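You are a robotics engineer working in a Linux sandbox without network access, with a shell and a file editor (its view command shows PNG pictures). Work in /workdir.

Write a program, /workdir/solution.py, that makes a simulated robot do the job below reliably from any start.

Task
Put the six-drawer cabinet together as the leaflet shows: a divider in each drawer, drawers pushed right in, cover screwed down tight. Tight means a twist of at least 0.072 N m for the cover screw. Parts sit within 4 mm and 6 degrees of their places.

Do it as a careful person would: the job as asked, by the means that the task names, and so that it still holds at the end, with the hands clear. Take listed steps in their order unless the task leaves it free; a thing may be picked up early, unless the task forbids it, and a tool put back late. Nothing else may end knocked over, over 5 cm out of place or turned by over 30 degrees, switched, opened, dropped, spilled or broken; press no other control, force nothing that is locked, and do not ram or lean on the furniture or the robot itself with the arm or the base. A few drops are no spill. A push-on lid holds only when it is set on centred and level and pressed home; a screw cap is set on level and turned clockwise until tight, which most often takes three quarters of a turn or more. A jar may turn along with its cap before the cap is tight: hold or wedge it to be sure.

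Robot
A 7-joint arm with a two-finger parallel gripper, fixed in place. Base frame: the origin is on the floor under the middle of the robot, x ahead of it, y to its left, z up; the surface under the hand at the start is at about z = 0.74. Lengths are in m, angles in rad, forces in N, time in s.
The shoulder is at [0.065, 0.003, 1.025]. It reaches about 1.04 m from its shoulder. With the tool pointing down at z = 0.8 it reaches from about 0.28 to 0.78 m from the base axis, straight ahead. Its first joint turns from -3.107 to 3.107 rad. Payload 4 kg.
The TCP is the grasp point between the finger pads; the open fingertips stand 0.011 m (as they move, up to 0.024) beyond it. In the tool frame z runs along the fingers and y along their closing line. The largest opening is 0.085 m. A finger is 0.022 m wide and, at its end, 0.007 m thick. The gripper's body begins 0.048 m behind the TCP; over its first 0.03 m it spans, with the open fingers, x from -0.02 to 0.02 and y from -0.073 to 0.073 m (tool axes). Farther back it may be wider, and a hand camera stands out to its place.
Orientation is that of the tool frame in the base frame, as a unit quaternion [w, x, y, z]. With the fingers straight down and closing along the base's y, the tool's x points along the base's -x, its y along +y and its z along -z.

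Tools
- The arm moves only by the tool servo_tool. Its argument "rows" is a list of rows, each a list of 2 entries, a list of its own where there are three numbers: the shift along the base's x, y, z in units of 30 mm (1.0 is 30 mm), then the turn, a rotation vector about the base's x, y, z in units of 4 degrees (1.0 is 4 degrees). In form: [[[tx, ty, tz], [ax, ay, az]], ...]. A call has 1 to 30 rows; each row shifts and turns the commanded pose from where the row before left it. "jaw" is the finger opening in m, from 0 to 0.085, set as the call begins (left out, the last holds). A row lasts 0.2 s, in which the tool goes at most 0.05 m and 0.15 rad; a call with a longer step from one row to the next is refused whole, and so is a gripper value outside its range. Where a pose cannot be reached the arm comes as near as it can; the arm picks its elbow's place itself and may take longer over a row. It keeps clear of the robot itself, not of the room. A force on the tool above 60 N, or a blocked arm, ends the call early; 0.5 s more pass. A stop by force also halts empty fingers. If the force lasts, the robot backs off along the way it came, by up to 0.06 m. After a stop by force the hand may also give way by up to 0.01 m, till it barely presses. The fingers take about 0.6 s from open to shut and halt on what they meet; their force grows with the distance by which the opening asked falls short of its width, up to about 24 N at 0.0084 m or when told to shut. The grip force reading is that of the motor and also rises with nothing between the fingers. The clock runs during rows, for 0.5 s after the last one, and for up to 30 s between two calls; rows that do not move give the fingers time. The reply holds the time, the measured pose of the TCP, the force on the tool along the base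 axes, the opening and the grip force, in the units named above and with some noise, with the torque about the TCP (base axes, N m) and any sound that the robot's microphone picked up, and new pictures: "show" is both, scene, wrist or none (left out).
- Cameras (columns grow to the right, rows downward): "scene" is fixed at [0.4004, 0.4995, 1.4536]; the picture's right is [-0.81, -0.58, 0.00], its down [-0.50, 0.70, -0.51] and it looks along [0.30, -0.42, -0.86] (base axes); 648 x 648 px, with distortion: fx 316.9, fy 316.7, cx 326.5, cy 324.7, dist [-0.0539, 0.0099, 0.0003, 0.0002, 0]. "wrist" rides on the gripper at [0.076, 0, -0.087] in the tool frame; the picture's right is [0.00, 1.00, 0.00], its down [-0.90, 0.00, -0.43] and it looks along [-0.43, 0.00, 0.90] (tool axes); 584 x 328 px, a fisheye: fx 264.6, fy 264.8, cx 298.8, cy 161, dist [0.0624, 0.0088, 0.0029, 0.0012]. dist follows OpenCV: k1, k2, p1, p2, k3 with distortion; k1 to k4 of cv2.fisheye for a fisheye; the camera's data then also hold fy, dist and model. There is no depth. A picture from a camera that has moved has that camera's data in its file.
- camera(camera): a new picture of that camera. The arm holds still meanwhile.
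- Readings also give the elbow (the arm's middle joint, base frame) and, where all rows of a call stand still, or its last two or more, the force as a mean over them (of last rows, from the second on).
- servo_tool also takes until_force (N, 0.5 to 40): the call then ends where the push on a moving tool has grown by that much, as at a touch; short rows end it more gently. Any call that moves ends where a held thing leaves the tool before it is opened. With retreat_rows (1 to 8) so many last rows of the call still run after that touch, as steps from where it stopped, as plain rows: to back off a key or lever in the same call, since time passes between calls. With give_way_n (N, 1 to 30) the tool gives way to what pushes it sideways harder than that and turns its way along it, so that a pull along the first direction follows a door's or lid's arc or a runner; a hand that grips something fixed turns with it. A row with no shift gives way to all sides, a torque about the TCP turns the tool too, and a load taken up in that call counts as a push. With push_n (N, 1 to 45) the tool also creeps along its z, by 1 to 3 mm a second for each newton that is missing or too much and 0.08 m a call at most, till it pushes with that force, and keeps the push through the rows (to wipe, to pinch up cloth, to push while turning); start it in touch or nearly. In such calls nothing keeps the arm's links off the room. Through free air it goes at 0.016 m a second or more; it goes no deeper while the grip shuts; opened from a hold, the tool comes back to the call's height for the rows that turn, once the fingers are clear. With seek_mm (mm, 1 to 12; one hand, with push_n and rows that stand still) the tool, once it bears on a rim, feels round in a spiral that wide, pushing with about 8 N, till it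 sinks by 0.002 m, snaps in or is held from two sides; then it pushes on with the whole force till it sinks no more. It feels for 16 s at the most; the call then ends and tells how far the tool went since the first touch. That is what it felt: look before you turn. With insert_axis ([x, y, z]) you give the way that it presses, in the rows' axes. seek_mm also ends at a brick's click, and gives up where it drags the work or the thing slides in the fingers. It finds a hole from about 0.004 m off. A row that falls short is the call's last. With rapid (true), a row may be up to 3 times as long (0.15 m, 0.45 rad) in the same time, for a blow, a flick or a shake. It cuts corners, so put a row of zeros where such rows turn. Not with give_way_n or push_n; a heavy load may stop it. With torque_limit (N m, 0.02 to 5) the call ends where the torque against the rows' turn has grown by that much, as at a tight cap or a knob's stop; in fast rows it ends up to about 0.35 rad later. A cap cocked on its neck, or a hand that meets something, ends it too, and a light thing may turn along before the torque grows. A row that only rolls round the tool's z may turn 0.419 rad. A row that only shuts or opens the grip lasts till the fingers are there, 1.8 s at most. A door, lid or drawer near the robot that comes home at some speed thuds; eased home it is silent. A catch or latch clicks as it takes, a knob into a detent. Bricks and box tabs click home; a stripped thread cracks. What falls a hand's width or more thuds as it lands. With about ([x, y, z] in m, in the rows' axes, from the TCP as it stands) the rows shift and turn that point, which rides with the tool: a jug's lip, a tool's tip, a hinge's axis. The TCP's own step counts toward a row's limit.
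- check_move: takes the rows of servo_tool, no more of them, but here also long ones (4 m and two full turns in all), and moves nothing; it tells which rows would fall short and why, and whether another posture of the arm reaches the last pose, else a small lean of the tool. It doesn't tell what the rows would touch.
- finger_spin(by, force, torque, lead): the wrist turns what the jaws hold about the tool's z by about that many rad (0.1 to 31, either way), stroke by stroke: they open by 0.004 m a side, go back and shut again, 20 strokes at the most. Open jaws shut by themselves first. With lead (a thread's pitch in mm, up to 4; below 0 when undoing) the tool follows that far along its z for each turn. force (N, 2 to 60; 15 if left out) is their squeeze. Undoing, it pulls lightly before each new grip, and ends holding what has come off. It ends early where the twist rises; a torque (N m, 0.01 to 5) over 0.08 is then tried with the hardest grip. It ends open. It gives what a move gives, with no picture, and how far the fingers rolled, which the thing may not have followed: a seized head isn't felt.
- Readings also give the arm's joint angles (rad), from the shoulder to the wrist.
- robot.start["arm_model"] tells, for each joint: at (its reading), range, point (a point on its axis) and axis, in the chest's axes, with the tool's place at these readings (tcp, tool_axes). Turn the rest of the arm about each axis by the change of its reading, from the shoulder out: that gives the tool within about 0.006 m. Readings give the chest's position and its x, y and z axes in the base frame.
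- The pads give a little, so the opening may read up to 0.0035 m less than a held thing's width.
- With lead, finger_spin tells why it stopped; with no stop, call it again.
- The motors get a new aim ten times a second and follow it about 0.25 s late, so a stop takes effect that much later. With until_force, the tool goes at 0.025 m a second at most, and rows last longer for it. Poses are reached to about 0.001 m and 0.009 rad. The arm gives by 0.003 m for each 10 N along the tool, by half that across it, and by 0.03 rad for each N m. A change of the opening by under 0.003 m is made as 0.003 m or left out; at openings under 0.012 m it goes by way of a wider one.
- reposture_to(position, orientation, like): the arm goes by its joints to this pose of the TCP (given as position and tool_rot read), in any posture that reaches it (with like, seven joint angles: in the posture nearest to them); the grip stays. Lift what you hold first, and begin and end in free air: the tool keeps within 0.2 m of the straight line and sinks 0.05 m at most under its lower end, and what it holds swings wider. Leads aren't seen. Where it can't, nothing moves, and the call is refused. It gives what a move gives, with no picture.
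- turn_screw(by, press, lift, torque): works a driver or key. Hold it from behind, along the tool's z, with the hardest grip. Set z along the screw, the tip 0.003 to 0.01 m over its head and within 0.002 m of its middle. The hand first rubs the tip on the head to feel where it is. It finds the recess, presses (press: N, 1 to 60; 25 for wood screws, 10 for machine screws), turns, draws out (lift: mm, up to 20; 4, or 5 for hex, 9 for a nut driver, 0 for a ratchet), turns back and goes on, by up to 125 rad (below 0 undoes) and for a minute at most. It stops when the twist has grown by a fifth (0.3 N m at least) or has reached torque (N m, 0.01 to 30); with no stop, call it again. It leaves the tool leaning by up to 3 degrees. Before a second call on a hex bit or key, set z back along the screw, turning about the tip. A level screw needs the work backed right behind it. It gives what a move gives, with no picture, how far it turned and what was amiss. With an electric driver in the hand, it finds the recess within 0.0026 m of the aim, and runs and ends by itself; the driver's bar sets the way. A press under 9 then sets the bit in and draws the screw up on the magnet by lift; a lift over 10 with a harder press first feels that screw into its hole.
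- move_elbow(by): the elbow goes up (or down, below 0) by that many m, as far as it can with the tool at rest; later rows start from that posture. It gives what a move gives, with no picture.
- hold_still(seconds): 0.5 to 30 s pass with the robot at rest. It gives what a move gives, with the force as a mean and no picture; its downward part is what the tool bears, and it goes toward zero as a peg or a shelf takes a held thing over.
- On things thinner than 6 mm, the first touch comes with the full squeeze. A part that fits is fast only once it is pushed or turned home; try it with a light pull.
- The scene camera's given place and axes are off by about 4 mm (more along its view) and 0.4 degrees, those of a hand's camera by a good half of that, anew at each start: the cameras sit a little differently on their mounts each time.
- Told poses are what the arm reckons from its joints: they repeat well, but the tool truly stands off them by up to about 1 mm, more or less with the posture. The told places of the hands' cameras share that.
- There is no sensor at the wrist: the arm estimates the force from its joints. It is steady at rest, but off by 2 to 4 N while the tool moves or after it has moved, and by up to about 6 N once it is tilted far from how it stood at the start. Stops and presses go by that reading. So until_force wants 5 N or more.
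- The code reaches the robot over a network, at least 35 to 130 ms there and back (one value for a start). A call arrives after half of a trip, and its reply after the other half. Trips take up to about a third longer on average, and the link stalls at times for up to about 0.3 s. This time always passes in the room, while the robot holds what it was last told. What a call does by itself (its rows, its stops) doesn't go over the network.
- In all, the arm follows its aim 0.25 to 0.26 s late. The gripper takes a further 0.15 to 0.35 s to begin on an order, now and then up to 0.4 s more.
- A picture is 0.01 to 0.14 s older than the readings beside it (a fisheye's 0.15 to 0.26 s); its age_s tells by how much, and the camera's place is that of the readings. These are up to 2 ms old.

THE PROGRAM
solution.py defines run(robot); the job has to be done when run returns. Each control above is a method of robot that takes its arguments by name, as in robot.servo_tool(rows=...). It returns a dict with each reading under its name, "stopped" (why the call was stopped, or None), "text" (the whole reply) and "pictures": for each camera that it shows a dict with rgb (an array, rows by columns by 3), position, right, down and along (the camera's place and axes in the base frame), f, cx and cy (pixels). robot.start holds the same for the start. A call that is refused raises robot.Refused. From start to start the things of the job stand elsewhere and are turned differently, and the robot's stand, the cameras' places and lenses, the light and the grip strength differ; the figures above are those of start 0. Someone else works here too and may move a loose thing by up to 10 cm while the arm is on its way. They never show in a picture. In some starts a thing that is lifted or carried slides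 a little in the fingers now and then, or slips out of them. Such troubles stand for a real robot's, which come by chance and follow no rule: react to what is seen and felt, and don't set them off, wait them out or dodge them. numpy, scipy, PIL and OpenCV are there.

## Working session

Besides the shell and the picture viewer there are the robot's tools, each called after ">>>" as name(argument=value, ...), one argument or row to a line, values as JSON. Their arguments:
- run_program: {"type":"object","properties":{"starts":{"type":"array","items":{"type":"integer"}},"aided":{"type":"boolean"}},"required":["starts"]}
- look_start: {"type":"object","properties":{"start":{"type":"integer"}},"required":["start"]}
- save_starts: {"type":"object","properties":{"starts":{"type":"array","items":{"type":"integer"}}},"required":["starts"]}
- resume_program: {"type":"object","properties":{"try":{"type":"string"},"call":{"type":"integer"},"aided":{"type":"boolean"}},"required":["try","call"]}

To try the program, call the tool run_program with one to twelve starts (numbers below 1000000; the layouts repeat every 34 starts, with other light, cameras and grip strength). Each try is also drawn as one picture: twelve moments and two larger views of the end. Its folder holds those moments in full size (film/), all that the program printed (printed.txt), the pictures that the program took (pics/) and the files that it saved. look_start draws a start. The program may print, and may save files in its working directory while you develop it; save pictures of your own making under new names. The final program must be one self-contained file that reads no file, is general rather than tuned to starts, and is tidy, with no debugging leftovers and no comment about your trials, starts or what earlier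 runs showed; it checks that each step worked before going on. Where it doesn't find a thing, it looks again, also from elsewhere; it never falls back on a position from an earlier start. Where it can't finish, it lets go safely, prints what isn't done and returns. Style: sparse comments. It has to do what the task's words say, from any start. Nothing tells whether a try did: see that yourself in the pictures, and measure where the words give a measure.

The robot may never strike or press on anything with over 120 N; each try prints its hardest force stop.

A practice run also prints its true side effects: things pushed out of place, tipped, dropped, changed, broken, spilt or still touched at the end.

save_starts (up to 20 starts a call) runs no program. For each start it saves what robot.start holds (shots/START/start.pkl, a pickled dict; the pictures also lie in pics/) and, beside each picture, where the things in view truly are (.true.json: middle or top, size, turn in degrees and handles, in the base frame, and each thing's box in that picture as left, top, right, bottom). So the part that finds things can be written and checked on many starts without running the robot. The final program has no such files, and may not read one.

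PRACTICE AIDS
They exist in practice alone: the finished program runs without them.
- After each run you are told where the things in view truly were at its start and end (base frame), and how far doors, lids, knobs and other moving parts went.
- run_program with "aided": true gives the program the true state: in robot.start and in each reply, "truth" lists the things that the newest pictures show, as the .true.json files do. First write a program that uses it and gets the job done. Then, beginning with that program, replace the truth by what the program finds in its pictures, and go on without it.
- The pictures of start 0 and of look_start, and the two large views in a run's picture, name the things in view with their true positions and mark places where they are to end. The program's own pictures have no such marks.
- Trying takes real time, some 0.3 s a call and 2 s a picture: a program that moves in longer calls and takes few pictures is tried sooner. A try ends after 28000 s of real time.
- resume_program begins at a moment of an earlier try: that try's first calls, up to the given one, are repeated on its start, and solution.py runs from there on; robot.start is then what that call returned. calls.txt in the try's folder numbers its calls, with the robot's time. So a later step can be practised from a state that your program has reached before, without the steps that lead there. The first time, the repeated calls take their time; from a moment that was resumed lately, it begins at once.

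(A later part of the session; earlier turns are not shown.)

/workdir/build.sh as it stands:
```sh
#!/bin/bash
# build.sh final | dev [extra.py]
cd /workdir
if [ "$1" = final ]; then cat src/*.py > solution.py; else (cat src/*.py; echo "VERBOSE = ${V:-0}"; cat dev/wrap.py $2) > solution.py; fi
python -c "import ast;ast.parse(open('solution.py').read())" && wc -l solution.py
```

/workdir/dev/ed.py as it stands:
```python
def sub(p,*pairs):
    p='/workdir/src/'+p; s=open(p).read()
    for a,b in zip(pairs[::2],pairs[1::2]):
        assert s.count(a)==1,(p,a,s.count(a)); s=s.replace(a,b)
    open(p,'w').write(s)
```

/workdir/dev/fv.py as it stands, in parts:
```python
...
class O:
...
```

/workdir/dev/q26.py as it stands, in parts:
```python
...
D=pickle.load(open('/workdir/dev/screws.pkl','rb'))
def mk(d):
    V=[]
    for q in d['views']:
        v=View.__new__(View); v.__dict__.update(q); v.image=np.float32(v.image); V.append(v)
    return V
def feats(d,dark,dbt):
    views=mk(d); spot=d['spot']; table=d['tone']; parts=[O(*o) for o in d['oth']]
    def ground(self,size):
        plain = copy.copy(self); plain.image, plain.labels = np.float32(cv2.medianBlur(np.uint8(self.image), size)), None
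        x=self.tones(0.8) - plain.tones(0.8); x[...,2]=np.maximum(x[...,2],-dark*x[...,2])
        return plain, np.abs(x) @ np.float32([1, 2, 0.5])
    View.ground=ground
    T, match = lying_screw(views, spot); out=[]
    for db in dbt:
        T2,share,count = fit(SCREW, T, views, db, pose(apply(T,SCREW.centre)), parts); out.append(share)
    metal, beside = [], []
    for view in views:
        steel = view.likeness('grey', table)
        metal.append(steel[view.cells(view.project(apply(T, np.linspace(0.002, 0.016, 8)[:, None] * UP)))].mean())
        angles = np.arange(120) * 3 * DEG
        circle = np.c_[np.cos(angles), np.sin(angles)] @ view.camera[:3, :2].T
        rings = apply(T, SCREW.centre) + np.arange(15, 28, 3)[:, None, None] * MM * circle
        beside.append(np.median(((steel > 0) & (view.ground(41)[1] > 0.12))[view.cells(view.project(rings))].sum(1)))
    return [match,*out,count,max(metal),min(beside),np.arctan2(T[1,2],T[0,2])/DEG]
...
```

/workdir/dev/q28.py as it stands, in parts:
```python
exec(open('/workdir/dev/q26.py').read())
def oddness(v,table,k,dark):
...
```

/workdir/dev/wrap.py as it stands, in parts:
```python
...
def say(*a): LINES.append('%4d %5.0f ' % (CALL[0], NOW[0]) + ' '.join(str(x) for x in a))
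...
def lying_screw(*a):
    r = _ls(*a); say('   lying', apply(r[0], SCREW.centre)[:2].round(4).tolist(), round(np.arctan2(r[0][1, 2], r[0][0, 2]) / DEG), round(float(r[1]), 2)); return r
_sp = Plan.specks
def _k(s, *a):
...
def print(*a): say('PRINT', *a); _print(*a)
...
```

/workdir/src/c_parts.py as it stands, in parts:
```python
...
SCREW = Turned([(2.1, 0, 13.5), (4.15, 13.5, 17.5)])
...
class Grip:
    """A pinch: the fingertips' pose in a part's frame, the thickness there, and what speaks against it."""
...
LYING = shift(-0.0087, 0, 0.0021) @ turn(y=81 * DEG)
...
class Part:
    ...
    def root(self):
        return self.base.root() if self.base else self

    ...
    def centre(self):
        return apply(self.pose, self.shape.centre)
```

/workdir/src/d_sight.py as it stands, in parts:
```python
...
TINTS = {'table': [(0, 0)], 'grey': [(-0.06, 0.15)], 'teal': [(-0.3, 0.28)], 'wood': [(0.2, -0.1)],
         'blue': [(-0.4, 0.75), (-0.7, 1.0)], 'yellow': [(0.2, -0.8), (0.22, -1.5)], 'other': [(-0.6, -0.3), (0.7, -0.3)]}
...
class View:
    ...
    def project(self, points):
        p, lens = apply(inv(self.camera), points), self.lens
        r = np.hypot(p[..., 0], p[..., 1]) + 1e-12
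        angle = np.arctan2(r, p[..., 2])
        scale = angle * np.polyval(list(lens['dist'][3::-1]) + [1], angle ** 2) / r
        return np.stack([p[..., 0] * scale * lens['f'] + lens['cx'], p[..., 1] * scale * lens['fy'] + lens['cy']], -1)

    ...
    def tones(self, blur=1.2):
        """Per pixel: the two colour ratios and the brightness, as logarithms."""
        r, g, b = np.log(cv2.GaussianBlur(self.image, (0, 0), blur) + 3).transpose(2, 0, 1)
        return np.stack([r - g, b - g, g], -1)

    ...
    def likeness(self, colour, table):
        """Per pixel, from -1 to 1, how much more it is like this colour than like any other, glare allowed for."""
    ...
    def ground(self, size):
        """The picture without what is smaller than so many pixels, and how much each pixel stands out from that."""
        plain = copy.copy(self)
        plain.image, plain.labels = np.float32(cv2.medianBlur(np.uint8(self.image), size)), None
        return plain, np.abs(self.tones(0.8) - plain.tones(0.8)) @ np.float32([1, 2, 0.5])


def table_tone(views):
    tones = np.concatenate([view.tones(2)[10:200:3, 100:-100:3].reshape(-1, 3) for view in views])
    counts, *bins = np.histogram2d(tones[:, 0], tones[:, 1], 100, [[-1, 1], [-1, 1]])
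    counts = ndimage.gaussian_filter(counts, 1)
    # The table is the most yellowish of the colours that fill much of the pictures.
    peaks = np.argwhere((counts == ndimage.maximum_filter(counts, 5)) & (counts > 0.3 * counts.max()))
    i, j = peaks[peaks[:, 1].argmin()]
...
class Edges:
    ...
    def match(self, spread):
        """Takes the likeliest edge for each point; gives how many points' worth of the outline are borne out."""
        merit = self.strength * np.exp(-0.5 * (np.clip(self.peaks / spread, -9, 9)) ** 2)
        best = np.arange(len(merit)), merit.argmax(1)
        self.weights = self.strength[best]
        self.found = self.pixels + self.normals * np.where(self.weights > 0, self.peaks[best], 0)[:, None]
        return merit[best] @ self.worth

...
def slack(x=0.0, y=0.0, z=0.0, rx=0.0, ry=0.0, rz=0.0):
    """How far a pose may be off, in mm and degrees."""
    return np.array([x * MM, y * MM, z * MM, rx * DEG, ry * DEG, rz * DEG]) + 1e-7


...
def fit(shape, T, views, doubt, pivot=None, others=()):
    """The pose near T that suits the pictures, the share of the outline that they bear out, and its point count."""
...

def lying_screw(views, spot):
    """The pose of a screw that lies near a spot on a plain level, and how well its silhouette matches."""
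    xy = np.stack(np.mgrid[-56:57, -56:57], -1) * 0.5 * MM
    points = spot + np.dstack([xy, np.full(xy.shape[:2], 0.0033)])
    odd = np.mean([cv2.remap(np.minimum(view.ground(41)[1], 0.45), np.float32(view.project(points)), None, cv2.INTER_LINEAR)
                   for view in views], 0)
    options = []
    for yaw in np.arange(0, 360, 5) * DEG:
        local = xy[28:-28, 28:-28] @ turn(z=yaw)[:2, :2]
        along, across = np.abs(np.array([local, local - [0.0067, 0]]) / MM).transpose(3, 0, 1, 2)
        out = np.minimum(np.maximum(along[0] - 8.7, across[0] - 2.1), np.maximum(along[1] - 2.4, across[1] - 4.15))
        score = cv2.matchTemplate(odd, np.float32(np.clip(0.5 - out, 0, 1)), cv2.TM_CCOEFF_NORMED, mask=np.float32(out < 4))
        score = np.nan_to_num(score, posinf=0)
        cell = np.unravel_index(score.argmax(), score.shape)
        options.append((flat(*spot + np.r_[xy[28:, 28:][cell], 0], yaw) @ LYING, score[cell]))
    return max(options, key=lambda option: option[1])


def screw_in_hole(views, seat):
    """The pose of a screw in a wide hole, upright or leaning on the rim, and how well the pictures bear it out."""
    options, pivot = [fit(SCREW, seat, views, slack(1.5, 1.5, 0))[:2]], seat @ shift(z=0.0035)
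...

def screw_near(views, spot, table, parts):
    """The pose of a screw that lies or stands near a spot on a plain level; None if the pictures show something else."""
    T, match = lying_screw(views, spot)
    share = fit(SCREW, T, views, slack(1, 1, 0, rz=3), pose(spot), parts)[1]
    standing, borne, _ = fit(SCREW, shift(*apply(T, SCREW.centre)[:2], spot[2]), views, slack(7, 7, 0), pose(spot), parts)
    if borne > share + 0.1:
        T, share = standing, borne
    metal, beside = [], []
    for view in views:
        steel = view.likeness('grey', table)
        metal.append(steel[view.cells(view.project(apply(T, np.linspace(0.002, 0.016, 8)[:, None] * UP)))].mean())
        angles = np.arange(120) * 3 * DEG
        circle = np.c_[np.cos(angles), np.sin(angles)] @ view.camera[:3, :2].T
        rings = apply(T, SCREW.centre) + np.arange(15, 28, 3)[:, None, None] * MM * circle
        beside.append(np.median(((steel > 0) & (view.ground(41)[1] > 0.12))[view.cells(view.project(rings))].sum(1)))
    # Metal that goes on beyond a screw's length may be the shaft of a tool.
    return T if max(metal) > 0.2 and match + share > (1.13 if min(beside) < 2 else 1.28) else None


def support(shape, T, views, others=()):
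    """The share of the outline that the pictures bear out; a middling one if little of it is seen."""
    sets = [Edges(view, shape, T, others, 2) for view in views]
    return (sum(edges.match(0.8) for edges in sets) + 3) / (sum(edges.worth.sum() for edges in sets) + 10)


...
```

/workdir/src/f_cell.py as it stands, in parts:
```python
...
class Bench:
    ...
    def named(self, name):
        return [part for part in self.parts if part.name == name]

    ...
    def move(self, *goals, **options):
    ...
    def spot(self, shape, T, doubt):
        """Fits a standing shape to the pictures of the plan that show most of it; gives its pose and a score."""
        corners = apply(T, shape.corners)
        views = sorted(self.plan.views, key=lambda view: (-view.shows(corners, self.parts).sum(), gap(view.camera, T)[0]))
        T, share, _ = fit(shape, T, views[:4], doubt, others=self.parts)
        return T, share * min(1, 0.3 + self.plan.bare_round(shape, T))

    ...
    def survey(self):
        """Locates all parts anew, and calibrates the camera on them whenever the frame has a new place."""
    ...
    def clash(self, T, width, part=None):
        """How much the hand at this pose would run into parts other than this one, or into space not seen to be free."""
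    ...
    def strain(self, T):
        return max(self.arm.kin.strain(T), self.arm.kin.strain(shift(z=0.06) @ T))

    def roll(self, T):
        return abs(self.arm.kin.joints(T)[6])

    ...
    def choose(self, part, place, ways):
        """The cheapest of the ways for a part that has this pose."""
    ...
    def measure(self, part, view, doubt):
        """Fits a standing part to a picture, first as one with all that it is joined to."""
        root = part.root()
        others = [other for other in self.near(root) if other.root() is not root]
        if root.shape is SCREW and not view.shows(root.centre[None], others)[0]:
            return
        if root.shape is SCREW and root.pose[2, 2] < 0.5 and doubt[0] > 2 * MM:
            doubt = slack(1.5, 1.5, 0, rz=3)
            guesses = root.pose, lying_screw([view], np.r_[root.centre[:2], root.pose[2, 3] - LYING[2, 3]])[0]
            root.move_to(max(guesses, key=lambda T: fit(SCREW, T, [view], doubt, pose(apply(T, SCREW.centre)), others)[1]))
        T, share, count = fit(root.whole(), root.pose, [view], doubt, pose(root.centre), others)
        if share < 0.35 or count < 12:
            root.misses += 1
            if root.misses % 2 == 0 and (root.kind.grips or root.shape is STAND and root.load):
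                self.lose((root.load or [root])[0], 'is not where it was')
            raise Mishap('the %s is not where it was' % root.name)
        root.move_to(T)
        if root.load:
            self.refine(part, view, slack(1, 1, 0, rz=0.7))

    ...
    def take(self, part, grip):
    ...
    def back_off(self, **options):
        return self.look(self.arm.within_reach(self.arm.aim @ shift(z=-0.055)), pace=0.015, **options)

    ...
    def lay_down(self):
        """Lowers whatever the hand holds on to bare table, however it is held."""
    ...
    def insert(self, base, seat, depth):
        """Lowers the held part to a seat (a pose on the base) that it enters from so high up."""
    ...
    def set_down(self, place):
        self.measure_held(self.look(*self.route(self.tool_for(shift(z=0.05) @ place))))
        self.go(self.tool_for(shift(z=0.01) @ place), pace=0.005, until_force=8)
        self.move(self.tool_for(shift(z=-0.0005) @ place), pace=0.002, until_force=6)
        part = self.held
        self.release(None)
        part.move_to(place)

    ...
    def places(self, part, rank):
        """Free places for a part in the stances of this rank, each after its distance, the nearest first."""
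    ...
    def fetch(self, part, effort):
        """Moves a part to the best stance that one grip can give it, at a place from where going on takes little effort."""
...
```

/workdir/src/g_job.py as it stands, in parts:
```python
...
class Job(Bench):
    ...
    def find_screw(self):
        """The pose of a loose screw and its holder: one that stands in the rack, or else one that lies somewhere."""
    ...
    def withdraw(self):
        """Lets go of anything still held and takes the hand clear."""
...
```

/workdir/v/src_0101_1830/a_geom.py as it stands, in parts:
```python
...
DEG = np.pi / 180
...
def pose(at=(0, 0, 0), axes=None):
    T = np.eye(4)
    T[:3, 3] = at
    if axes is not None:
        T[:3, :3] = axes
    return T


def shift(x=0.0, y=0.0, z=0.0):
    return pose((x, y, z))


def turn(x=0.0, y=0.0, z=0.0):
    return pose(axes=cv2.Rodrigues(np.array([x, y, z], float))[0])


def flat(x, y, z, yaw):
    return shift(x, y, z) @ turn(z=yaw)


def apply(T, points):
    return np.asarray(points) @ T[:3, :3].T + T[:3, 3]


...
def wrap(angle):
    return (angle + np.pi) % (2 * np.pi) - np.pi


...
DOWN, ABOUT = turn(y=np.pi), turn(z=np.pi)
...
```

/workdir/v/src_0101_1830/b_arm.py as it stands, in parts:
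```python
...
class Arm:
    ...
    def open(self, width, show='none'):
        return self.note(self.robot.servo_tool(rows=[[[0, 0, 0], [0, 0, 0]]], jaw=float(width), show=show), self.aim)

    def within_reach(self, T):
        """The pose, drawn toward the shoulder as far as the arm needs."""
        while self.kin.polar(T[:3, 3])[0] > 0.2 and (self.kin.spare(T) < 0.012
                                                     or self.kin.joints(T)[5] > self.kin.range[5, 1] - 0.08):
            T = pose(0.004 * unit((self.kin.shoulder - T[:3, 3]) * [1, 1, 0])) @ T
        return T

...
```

View /workdir/v/a.png

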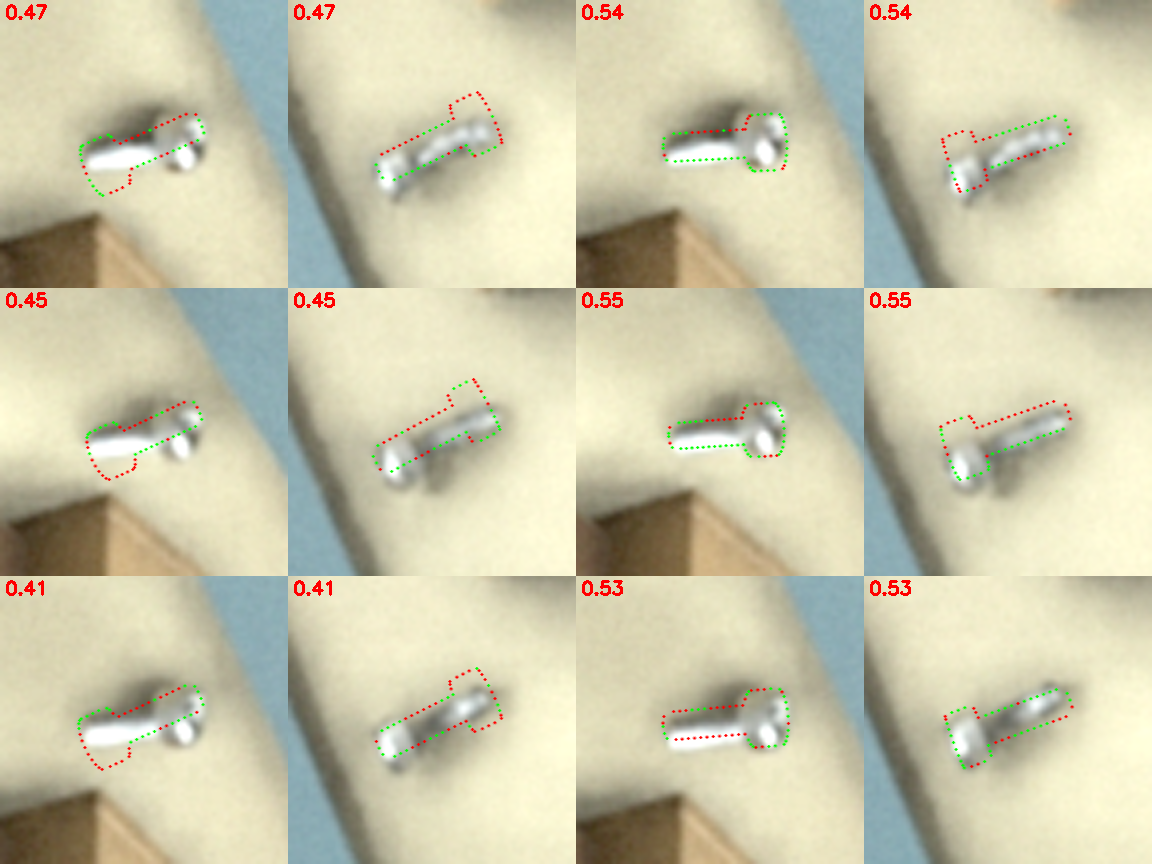

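```bash
cd /workdir && python - <<'E'
import sys; sys.path.insert(0,'dev')
from ed import sub
sub('d_sight.py',
'''        return plain, np.abs(self.tones(0.8) - plain.tones(0.8)) @ np.float32([1, 2, 0.5])
''','''        return plain, np.abs(self.tones(0.8) - plain.tones(0.8)) @ np.float32([1, 2, 0.5])

    def steel(self, table):
        """Per pixel, how much greyer and brighter it is than the ground round it; a shadow counts for little."""
        own, plain = (view.tones(0.8) - table for view in (self, self.ground(41)[0]))
        tinge, rest = (np.linalg.norm(tones[..., :2] - TINTS['grey'][0], axis=-1) for tones in (plain, own))
        light = (own - plain)[..., 2]
        return np.float32(np.minimum(3 * np.maximum(tinge - rest, 0) + np.maximum(0.5 * light, -0.25 * light), 0.45))
''',
'''def lying_screw(views, spot):
    """The pose of a screw that lies near a spot on a plain level, and how well its silhouette matches."""
''','''def lying_screw(views, spot, table, parts):
    """The pose of a screw that lies near a spot on a plain level, and how well its silhouette and its edges match."""
''',
'''    odd = np.mean([cv2.remap(np.minimum(view.ground(41)[1], 0.45), np.float32(view.project(points)), None, cv2.INTER_LINEAR)
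                   for view in views], 0)
''','''    steel = np.mean([cv2.remap(view.steel(table), np.float32(view.project(points)), None, cv2.INTER_LINEAR)
                     for view in views], 0)
''',
'''        score = cv2.matchTemplate(odd, np.float32(np.clip(0.5 - out, 0, 1)), cv2.TM_CCOEFF_NORMED, mask=np.float32(out < 4))
        score = np.nan_to_num(score, posinf=0)
''','''        figure = np.float32(np.clip(0.5 - out, 0, 1))
        score = np.nan_to_num(cv2.matchTemplate(steel, figure, cv2.TM_CCOEFF_NORMED, mask=np.float32(out < 4)), posinf=0)
''',
'''        options.append((flat(*spot + np.r_[xy[28:, 28:][cell], 0], yaw) @ LYING, score[cell]))
    return max(options, key=lambda option: option[1])
''','''        options.append((flat(*spot + np.r_[xy[28:, 28:][cell], 0], yaw) @ LYING, score[cell]))
    options.sort(key=lambda option: -option[1])
    ends = options[0], next(option for option in options if option[0][:3, 2] @ options[0][0][:3, 2] < -0.8)
    fits = [(*fit(SCREW, T, views, slack(1, 1, 0, rz=3), pose(spot), parts)[:2], match) for T, match in ends]
    return max(fits, key=lambda option: option[1] + option[2])
''',
'''    T, match = lying_screw(views, spot)
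    share = fit(SCREW, T, views, slack(1, 1, 0, rz=3), pose(spot), parts)[1]
''','''    T, share, match = lying_screw(views, spot, table, parts)
''',
'''        steel = view.likeness('grey', table)
        metal.append(steel[''','''        grey = view.likeness('grey', table)
        metal.append(grey[''',
"((steel > 0) & (view","((grey > 0) & (view")
sub('f_cell.py',
'''            guesses = root.pose, lying_screw([view], np.r_[root.centre[:2], root.pose[2, 3] - LYING[2, 3]])[0]
''','''            spot = np.r_[root.centre[:2], root.pose[2, 3] - LYING[2, 3]]
            guesses = root.pose, lying_screw([view], spot, self.tone, others)[0]
''')
s=open('dev/wrap.py').read().replace("round(float(r[1]), 2)); return r\n_sp","round(float(r[1]), 2), round(float(r[2]), 2)); return r\n_sp"); open('dev/wrap.py','w').write(s)
E
cat > dev/q30.py <<'E'
exec(open('/workdir/dev/q26.py').read())
src=open('/workdir/src/d_sight.py').read(); f=src[src.index('def screw_near'):src.index('def support')]
exec(f[:f.index('    # Metal that')]+'    return match,share,max(metal),min(beside),T[2,2]\n')
R=np.array([screw_near(mk(d),d['spot'],d['tone'],[O(*o) for o in d['oth']]) for d in D])
for j,k in enumerate(np.argsort(-(R[:,0]+R[:,1]-(R[:,2]<=.2)))):
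    d=D[k]
    if j<48 or d['pos']: print(d['run'][-2:],d['i'],d['pos'],d['spot'][:2].round(2),'%.2f = %.2f+%.2f m%.1f b%d up%.1f'%(R[k,0]+R[k,1],*R[k]))
print([('%.2f m%.1f b%d'%(r[0]+r[1],r[2],r[3])) for d,r in zip(D,R) if d['spot'][1]<-.38 and d['spot'][0]>.7])
E
python dev/q30.py
```

```text
21 1941 True [0.82 0.09] 1.67 = 0.83+0.84 m0.8 b0 up0.2
21 2552 True [0.84 0.1 ] 1.56 = 0.81+0.75 m0.7 b7 up0.2
21 1718 True [0.82 0.1 ] 1.55 = 0.84+0.71 m1.0 b0 up0.2
55 2400 True [0.71 0.27] 1.54 = 0.86+0.68 m1.0 b0 up0.2
31 173 True [0.46 0.19] 1.50 = 0.87+0.63 m1.0 b0 up0.2
21 2054 True [0.82 0.09] 1.50 = 0.83+0.67 m0.5 b0 up0.2
31 1432 True [0.8  0.27] 1.50 = 0.87+0.63 m1.0 b0 up0.2
21 2294 True [0.82 0.1 ] 1.50 = 0.82+0.68 m1.0 b0 up0.2
31 1288 True [ 0.52 -0.51] 1.49 = 0.84+0.64 m1.0 b0 up0.2
21 2167 True [0.82 0.08] 1.48 = 0.81+0.67 m0.9 b0 up0.2
31 4035 False [0.56 0.29] 1.48 = 0.70+0.77 m0.6 b2 up1.0
21 2411 True [0.82 0.09] 1.48 = 0.82+0.66 m1.0 b0 up0.2
21 1826 True [0.82 0.1 ] 1.46 = 0.81+0.65 m1.0 b0 up0.2
21 2643 True [0.83 0.1 ] 1.46 = 0.80+0.66 m0.9 b6 up0.2
31 85 True [0.77 0.27] 1.46 = 0.84+0.62 m1.0 b0 up0.2
31 864 True [ 0.51 -0.4 ] 1.44 = 0.86+0.58 m0.8 b0 up0.2
55 2625 True [0.72 0.31] 1.38 = 0.83+0.56 m1.0 b0 up0.2
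31 4442 True [ 0.5  -0.39] 1.37 = 0.83+0.54 m0.9 b0 up0.2
31 2156 False [0.56 0.19] 1.37 = 0.69+0.68 m1.0 b3 up0.2
31 1704 True [ 0.56 -0.26] 1.34 = 0.78+0.56 m1.0 b2 up0.2
31 3480 True [ 0.56 -0.26] 1.31 = 0.80+0.51 m1.0 b0 up0.2
31 2982 False [ 0.55 -0.27] 1.30 = 0.76+0.54 m1.0 b2 up0.2
31 2580 False [0.7  0.21] 1.27 = 0.75+0.52 m1.0 b3 up0.2
31 2875 False [0.52 0.2 ] 1.26 = 0.69+0.56 m1.0 b3 up0.2
31 4245 None [0.74 0.19] 1.26 = 0.77+0.49 m0.6 b0 up0.2
31 2039 None [0.74 0.19] 1.25 = 0.77+0.48 m0.6 b0 up0.2
31 3226 False [0.56 0.18] 1.24 = 0.63+0.60 m1.0 b3 up0.2
22 99 False [ 0.75 -0.47] 1.23 = 0.72+0.51 m0.6 b3 up0.2
31 3379 False [0.56 0.17] 1.19 = 0.66+0.53 m1.0 b3 up0.2
31 3250 False [0.7  0.19] 1.19 = 0.67+0.52 m0.9 b3 up0.2
31 4130 False [0.56 0.2 ] 1.19 = 0.71+0.48 m0.7 b4 up0.2
31 2019 False [0.56 0.2 ] 1.18 = 0.72+0.46 m0.5 b3 up0.2
31 4098 False [0.66 0.19] 1.17 = 0.63+0.54 m1.0 b4 up0.2
31 3149 False [0.53 0.18] 1.15 = 0.72+0.43 m0.8 b4 up0.2
31 3563 False [0.59 0.22] 1.15 = 0.70+0.45 m0.5 b4 up0.2
31 2806 False [0.66 0.21] 1.15 = 0.71+0.44 m0.9 b4 up0.2
31 4209 False [0.6  0.19] 1.14 = 0.69+0.46 m1.0 b3 up0.2
31 4154 False [0.56 0.19] 1.14 = 0.67+0.47 m1.0 b5 up0.2
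31 1910 False [0.71 0.17] 1.14 = 0.72+0.42 m1.0 b4 up0.2
31 2431 False [0.63 0.2 ] 1.14 = 0.75+0.38 m1.0 b4 up0.2
31 2443 False [0.63 0.21] 1.13 = 0.71+0.42 m1.0 b4 up0.2
31 2112 None [0.74 0.19] 1.12 = 0.75+0.37 m0.8 b0 up0.2
31 3706 False [0.6  0.17] 1.11 = 0.64+0.47 m0.4 b4 up0.2
31 3355 False [0.53 0.16] 1.11 = 0.63+0.48 m1.0 b4 up0.2
31 2009 False [0.56 0.29] 1.08 = 0.73+0.35 m1.0 b2 up0.2
31 3910 False [0.71 0.17] 1.06 = 0.72+0.34 m1.0 b5 up0.2
31 1900 False [ 0.68 -0.09] 1.06 = 0.71+0.35 m1.0 b2 up0.2
31 3811 False [ 0.68 -0.09] 1.04 = 0.73+0.31 m1.0 b2 up0.2
['1.14 m-1.0 b3', '1.23 m0.6 b3', '1.18 m-0.6 b3', '1.04 m-0.5 b3', '1.15 m-0.7 b3', '1.16 m-0.5 b2', '0.96 m1.0 b6', '1.05 m-0.5 b3', '1.04 m-0.5 b3']
```

```bash
cd /workdir && python - <<'E'
import sys; sys.path.insert(0,'dev')
from ed import sub
sub('d_sight.py',
'''    standing, borne, _ = fit(SCREW, shift(*apply(T, SCREW.centre)[:2], spot[2]), views, slack(7, 7, 0), pose(spot), parts)
    if borne > share + 0.1:
        T, share = standing, borne
''','''    foot = shift(*apply(T, SCREW.centre)[:2], spot[2])
    for stance in (foot, foot @ shift(z=0.0175) @ DOWN):
        standing, borne, count = fit(SCREW, stance, views, slack(7, 7, 0), pose(spot), parts)
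        if borne > share + 0.1 and count > 40:
            T, share = standing, borne
''')
sub('f_cell.py',"root.pose[2, 2] < 0.5 and doubt","abs(root.pose[2, 2]) < 0.5 and doubt")
E
python dev/q30.py | awk '$3!="True"' | head -8
cat > dev/m15.py <<'E'
def MAIN(robot):
    J = Job(robot); screw = J.screw; named = J.named
    J.named = lambda n: [] if n == 'rack' else named(n)
    J.survey()
    pad = inv(LYING) @ flat(-0.0087 + 0.0005, 0, 0.0003, 0) @ turn(y=-36 * DEG) @ shift(0.011) @ DOWN
    G = [Grip(pad @ turn(z=b * np.pi), 0.0042, 0, ('x', b)) for b in (0, 1)]
    stood = 0
    for n in range(14):
        try:
            if screw in J.parts: J.parts.remove(screw)
            screw.pose = J.find_screw()[0]; screw.fallen = False; J.parts.append(screw)
            say('TRIAL found up', round(screw.pose[2, 2], 2), screw.centre.round(3))
            if screw.pose[2, 2] < -0.5:
                J.fetch(screw, lambda p: 0); say('TRIAL fetched'); continue
            if stood >= 3: break
            ways = [(0, g, None) for g in G]
            for _ in range(3):
                c, g, _ = J.choose(screw, screw.pose, ways)
                if c < 1.5: break
                J.fetch(screw, lambda p: 3 * J.choose(screw, p, ways)[0])
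            c, g, _ = J.choose(screw, screw.pose, ways)
            dests = [flat(*p[:2, 3], J.height + 0.0175, a) @ DOWN for _, p in J.places(screw, 0)[:600:15] for a in np.arange(12) * 30 * DEG]
            dest = min(dests, key=lambda p: J.strain(p @ g.pose) + J.clash(p @ g.pose, g.opening, screw) + .1 * J.roll(p @ g.pose))
            J.take(screw, g); J.set_down(dest); J.back_off(jaw=0.03); stood += 1; say('TRIAL stood')
        except Mishap as e:
            say('TRIAL FAIL', e)
            try:
                if J.held: J.lay_down()
                elif J.arm.tool[2, 3] < J.height + 0.15: J.move(J.arm.within_reach(J.arm.aim @ shift(z=-0.04)), pace=0.01)
            except Mishap: pass
    J.withdraw()
E
V=0 ./build.sh dev dev/m15.py
```

```text
31 2156 False [0.56 0.19] 1.37 = 0.69+0.68 m1.0 b3 up0.2
31 2982 False [ 0.55 -0.27] 1.30 = 0.76+0.54 m1.0 b2 up0.2
31 2580 False [0.7  0.21] 1.27 = 0.75+0.52 m1.0 b3 up0.2
31 2875 False [0.52 0.2 ] 1.26 = 0.69+0.56 m1.0 b3 up0.2
31 4245 None [0.74 0.19] 1.26 = 0.77+0.49 m0.6 b0 up0.2
31 2039 None [0.74 0.19] 1.25 = 0.77+0.48 m0.6 b0 up0.2
31 3226 False [0.56 0.18] 1.24 = 0.63+0.60 m1.0 b3 up0.2
22 99 False [ 0.75 -0.47] 1.23 = 0.72+0.51 m0.6 b3 up0.2
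2296 solution.py
```

>>> run_program(
  starts=[26,30],
  aided=true,
)

```text
start 26: the program ran to its end; ended at 1867 s after 492 calls; force stops 0; side effects: none; picture: runs/043_start26/film.png
truly, at the start (base frame, m): cabinet frame middle [0.529, 0.065, 0.786], turned 87.0 degrees; cabinet back panel middle [0.496, -0.214, 0.78], turned -91.0 degrees; cabinet shelf middle [0.613, -0.207, 0.758], turned -105.0 degrees; blue plastic drawer middle [0.421, 0.321, 0.756], turned -94.0 degrees; white divider middle [0.369, 0.223, 0.758], turned -86.0 degrees; blue plastic drawer middle [0.416, 0.568, 0.756], turned 10.0 degrees; white divider middle [0.402, 0.226, 0.758], turned -86.0 degrees; blue plastic drawer middle [0.589, 0.391, 0.756], turned -90.0 degrees; white divider middle [0.436, 0.228, 0.758], turned -86.0 degrees; yellow plastic drawer middle [0.394, 0.43, 0.756], turned -94.0 degrees; white divider middle [0.47, 0.231, 0.758], turned -86.0 degrees; yellow plastic drawer middle [0.569, 0.318, 0.756], turned -90.0 degrees; white divider middle [0.504, 0.233, 0.758], turned -86.0 degrees; yellow plastic drawer middle [0.544, 0.504, 0.756], turned -73.0 degrees; white divider middle [0.538, 0.235, 0.758], turned -86.0 degrees; cabinet cover middle [0.381, -0.164, 0.762], turned -82.0 degrees
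truly, at the end (base frame, m): cabinet frame middle [0.529, 0.065, 0.786], turned 87.0 degrees; cabinet back panel middle [0.496, -0.214, 0.78], turned -91.0 degrees; cabinet shelf middle [0.613, -0.207, 0.758], turned -105.0 degrees; blue plastic drawer middle [0.421, 0.321, 0.756], turned -94.0 degrees; white divider middle [0.369, 0.223, 0.758], turned -86.0 degrees; blue plastic drawer middle [0.416, 0.568, 0.756], turned 10.0 degrees; white divider middle [0.402, 0.226, 0.758], turned -86.0 degrees; blue plastic drawer middle [0.589, 0.391, 0.756], turned -90.0 degrees; white divider middle [0.436, 0.228, 0.758], turned -86.0 degrees; yellow plastic drawer middle [0.394, 0.43, 0.756], turned -94.0 degrees; white divider middle [0.47, 0.231, 0.758], turned -86.0 degrees; yellow plastic drawer middle [0.569, 0.318, 0.756], turned -90.0 degrees; white divider middle [0.504, 0.233, 0.758], turned -86.0 degrees; yellow plastic drawer middle [0.544, 0.504, 0.756], turned -73.0 degrees; white divider middle [0.538, 0.235, 0.758], turned -86.0 degrees; cabinet cover middle [0.381, -0.164, 0.762], turned -82.0 degrees

start 30: the program ran to its end; ended at 1385 s after 433 calls; force stops 0; side effects: none; picture: runs/043_start30/film.png
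truly, at the start (base frame, m): cabinet frame middle [0.459, 0.104, 0.786], turned 165.0 degrees; cabinet back panel middle [0.555, -0.083, 0.78], turned -97.0 degrees; cabinet shelf middle [0.69, 0.074, 0.758], turned 171.0 degrees; blue plastic drawer middle [0.455, 0.344, 0.756], turned -89.0 degrees; white divider middle [0.398, 0.232, 0.758], turned -86.0 degrees; blue plastic drawer middle [0.479, 0.604, 0.756], turned -116.0 degrees; white divider middle [0.432, 0.235, 0.758], turned -86.0 degrees; blue plastic drawer middle [0.643, 0.45, 0.756], turned -94.0 degrees; white divider middle [0.466, 0.237, 0.758], turned -86.0 degrees; yellow plastic drawer middle [0.43, 0.424, 0.756], turned -95.0 degrees; white divider middle [0.5, 0.24, 0.758], turned -86.0 degrees; yellow plastic drawer middle [0.682, 0.366, 0.756], turned -82.0 degrees; white divider middle [0.534, 0.242, 0.758], turned -86.0 degrees; yellow plastic drawer middle [0.707, 0.552, 0.756], turned -128.0 degrees; white divider middle [0.568, 0.245, 0.758], turned -86.0 degrees; cabinet cover middle [0.432, -0.149, 0.762], turned -86.0 degrees
truly, at the end (base frame, m): cabinet frame middle [0.459, 0.104, 0.786], turned 165.0 degrees; cabinet back panel middle [0.555, -0.083, 0.78], turned -97.0 degrees; cabinet shelf middle [0.69, 0.074, 0.758], turned 171.0 degrees; blue plastic drawer middle [0.455, 0.344, 0.756], turned -89.0 degrees; white divider middle [0.398, 0.233, 0.758], turned -84.0 degrees; blue plastic drawer middle [0.479, 0.604, 0.756], turned -116.0 degrees; white divider middle [0.431, 0.236, 0.758], turned -84.0 degrees; blue plastic drawer middle [0.643, 0.45, 0.756], turned -94.0 degrees; white divider middle [0.465, 0.24, 0.758], turned -84.0 degrees; yellow plastic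 drawer middle [0.43, 0.424, 0.756], turned -95.0 degrees; white divider middle [0.499, 0.243, 0.758], turned -84.0 degrees; yellow plastic drawer middle [0.682, 0.366, 0.756], turned -82.0 degrees; white divider middle [0.533, 0.247, 0.758], turned -84.0 degrees; yellow plastic drawer middle [0.707, 0.552, 0.756], turned -128.0 degrees; white divider middle [0.567, 0.25, 0.758], turned -84.0 degrees; cabinet cover middle [0.432, -0.149, 0.762], turned -86.0 degrees
```

```bash
cd /workdir; grep -h "TRIAL\|END\|MISHAP\|drag" runs/043_start{26,30}/log.txt | cut -c1-150 | head -40; wc -l src/*.py
```

```text
  29   115 TRIAL found up 0.16 [0.671 0.161 0.743]
  51   173   MISHAP in take the screw is not taken
  51   173 TRIAL FAIL the screw is not taken
  83   312   MISHAP in find_screw no screw is to be seen
  83   312 TRIAL FAIL no screw is to be seen
 116   452 TRIAL found up 0.16 [0.712 0.184 0.743]
 142   505   MISHAP in take the screw is not taken
 142   505 TRIAL FAIL the screw is not taken
 157   557 TRIAL found up 0.16 [0.715 0.209 0.743]
 167   578   MISHAP in take the screw is not taken
 167   578 TRIAL FAIL the screw is not taken
 183   633 TRIAL found up 0.16 [0.723 0.213 0.743]
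 205   690   MISHAP in set_down the screw has slipped out
 205   690 TRIAL FAIL the screw has slipped out
 239   830 TRIAL found up 0.16 [0.472 0.315 0.743]
 240   838   MISHAP in take the screw has come to lie awkwardly
 240   838 TRIAL FAIL the screw has come to lie awkwardly
 274   982   MISHAP in find_screw no screw is to be seen
 274   982 TRIAL FAIL no screw is to be seen
 309  1124   MISHAP in find_screw no screw is to be seen
 309  1124 TRIAL FAIL no screw is to be seen
 335  1226 TRIAL found up 0.16 [0.472 0.308 0.743]
 340  1240   MISHAP in take the fingers meet something at the screw
 340  1240 TRIAL FAIL the fingers meet something at the screw
 354  1284 TRIAL found up 0.16 [ 0.581 -0.027  0.743]
 354  1284 drag screw
 354  1284   MISHAP in fetch the screw cannot be taken
 354  1284 TRIAL FAIL the screw cannot be taken
 388  1434   MISHAP in find_screw no screw is to be seen
 388  1434 TRIAL FAIL no screw is to be seen
 424  1586   MISHAP in find_screw no screw is to be seen
 424  1586 TRIAL FAIL no screw is to be seen
 454  1708 TRIAL found up 0.16 [0.564 0.205 0.743]
 454  1708 drag screw
 454  1708   MISHAP in fetch the screw cannot be taken
 454  1708 TRIAL FAIL the screw cannot be taken
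 489  1857   MISHAP in find_screw no screw is to be seen
 489  1857 TRIAL FAIL no screw is to be seen
  29   118 TRIAL found up 0.16 [0.711 0.171 0.743]
  56   172   MISHAP in take the screw is not taken
   203 src/a_geom.py
   156 src/b_arm.py
   225 src/c_parts.py
   436 src/d_sight.py
   128 src/e_map.py
   662 src/f_cell.py
   304 src/g_job.py
  2114 total
```

```bash
cd /workdir; cat dev/m15.py; cat build.sh; cat dev/r.sh
```

```text
def MAIN(robot):
    J = Job(robot); screw = J.screw; named = J.named
    J.named = lambda n: [] if n == 'rack' else named(n)
    J.survey()
    pad = inv(LYING) @ flat(-0.0087 + 0.0005, 0, 0.0003, 0) @ turn(y=-36 * DEG) @ shift(0.011) @ DOWN
    G = [Grip(pad @ turn(z=b * np.pi), 0.0042, 0, ('x', b)) for b in (0, 1)]
    stood = 0
    for n in range(14):
        try:
            if screw in J.parts: J.parts.remove(screw)
            screw.pose = J.find_screw()[0]; screw.fallen = False; J.parts.append(screw)
            say('TRIAL found up', round(screw.pose[2, 2], 2), screw.centre.round(3))
            if screw.pose[2, 2] < -0.5:
                J.fetch(screw, lambda p: 0); say('TRIAL fetched'); continue
            if stood >= 3: break
            ways = [(0, g, None) for g in G]
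            for _ in range(3):
                c, g, _ = J.choose(screw, screw.pose, ways)
                if c < 1.5: break
                J.fetch(screw, lambda p: 3 * J.choose(screw, p, ways)[0])
            c, g, _ = J.choose(screw, screw.pose, ways)
            dests = [flat(*p[:2, 3], J.height + 0.0175, a) @ DOWN for _, p in J.places(screw, 0)[:600:15] for a in np.arange(12) * 30 * DEG]
            dest = min(dests, key=lambda p: J.strain(p @ g.pose) + J.clash(p @ g.pose, g.opening, screw) + .1 * J.roll(p @ g.pose))
            J.take(screw, g); J.set_down(dest); J.back_off(jaw=0.03); stood += 1; say('TRIAL stood')
        except Mishap as e:
            say('TRIAL FAIL', e)
            try:
                if J.held: J.lay_down()
                elif J.arm.tool[2, 3] < J.height + 0.15: J.move(J.arm.within_reach(J.arm.aim @ shift(z=-0.04)), pace=0.01)
            except Mishap: pass
    J.withdraw()
#!/bin/bash
# build.sh final | dev [extra.py]
cd /workdir
if [ "$1" = final ]; then cat src/*.py > solution.py; else (cat src/*.py; echo "VERBOSE = ${V:-0}"; cat dev/wrap.py $2) > solution.py; fi
python -c "import ast;ast.parse(open('solution.py').read())" && wc -l solution.py
#!/bin/bash
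# compact report
for d in "$@"; do for r in /workdir/runs/$d; do echo "== $(basename $r)"; python - $r <<'P'
import sys,re
L=open(sys.argv[1]+'/log.txt').read().split('\n'); out=[]; taps=0; infeel=0
for l in L:
    t=l[11:].strip(); c=l[:4].strip()
    if t.startswith('feel_in'): infeel=1; taps=0
    if infeel and t.startswith('touch'): taps+=1; continue
    if infeel and (t.startswith('release') or 'MISHAP' in t): infeel=0; out.append('taps%d'%taps)
    if t.startswith('head'): out.append('h'+t[5:])
    elif 'finger_spin' in t: out.append('s'+re.search(r'rolled: (\S+?)\|',t+'|').group(1)[:4]+('!' if 'twist' in t or 'hard' in t else ''))
    elif t.startswith('touch'): out.append('T%s:%s'%(c,t.split('z')[-1][:-2]))
    elif t.startswith('take'): out.append('['+t[5:8]+']')
    elif t.startswith('MISHAP'): out.append('\n %s !! %s'%(c,t[10:90]))
    elif t.startswith('!') and 'stops so far' not in t[:40]: out.append('\n %s %s'%(c,t[:75]))
    elif t.startswith(('transfer','lay_down','put_back','push_in','REFUSED','drag','slide')): out.append('<%s %s>'%(c,t[:50]))
    elif t.startswith('LOCATE'): out.append('\n %s %s'%(c,re.sub(r'spot.*?\] ','',t)[:-3]))
    elif t.startswith('lying') and 'lying' not in (out or [''])[-1][:0]: out.append('ly'+t.split()[-1])
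    elif t.startswith(('END','PRINT','cpu','RESULT')): out.append('\n %s %s'%(l[:10],t[:400]))
print(' '.join(out))
P
done; done
```

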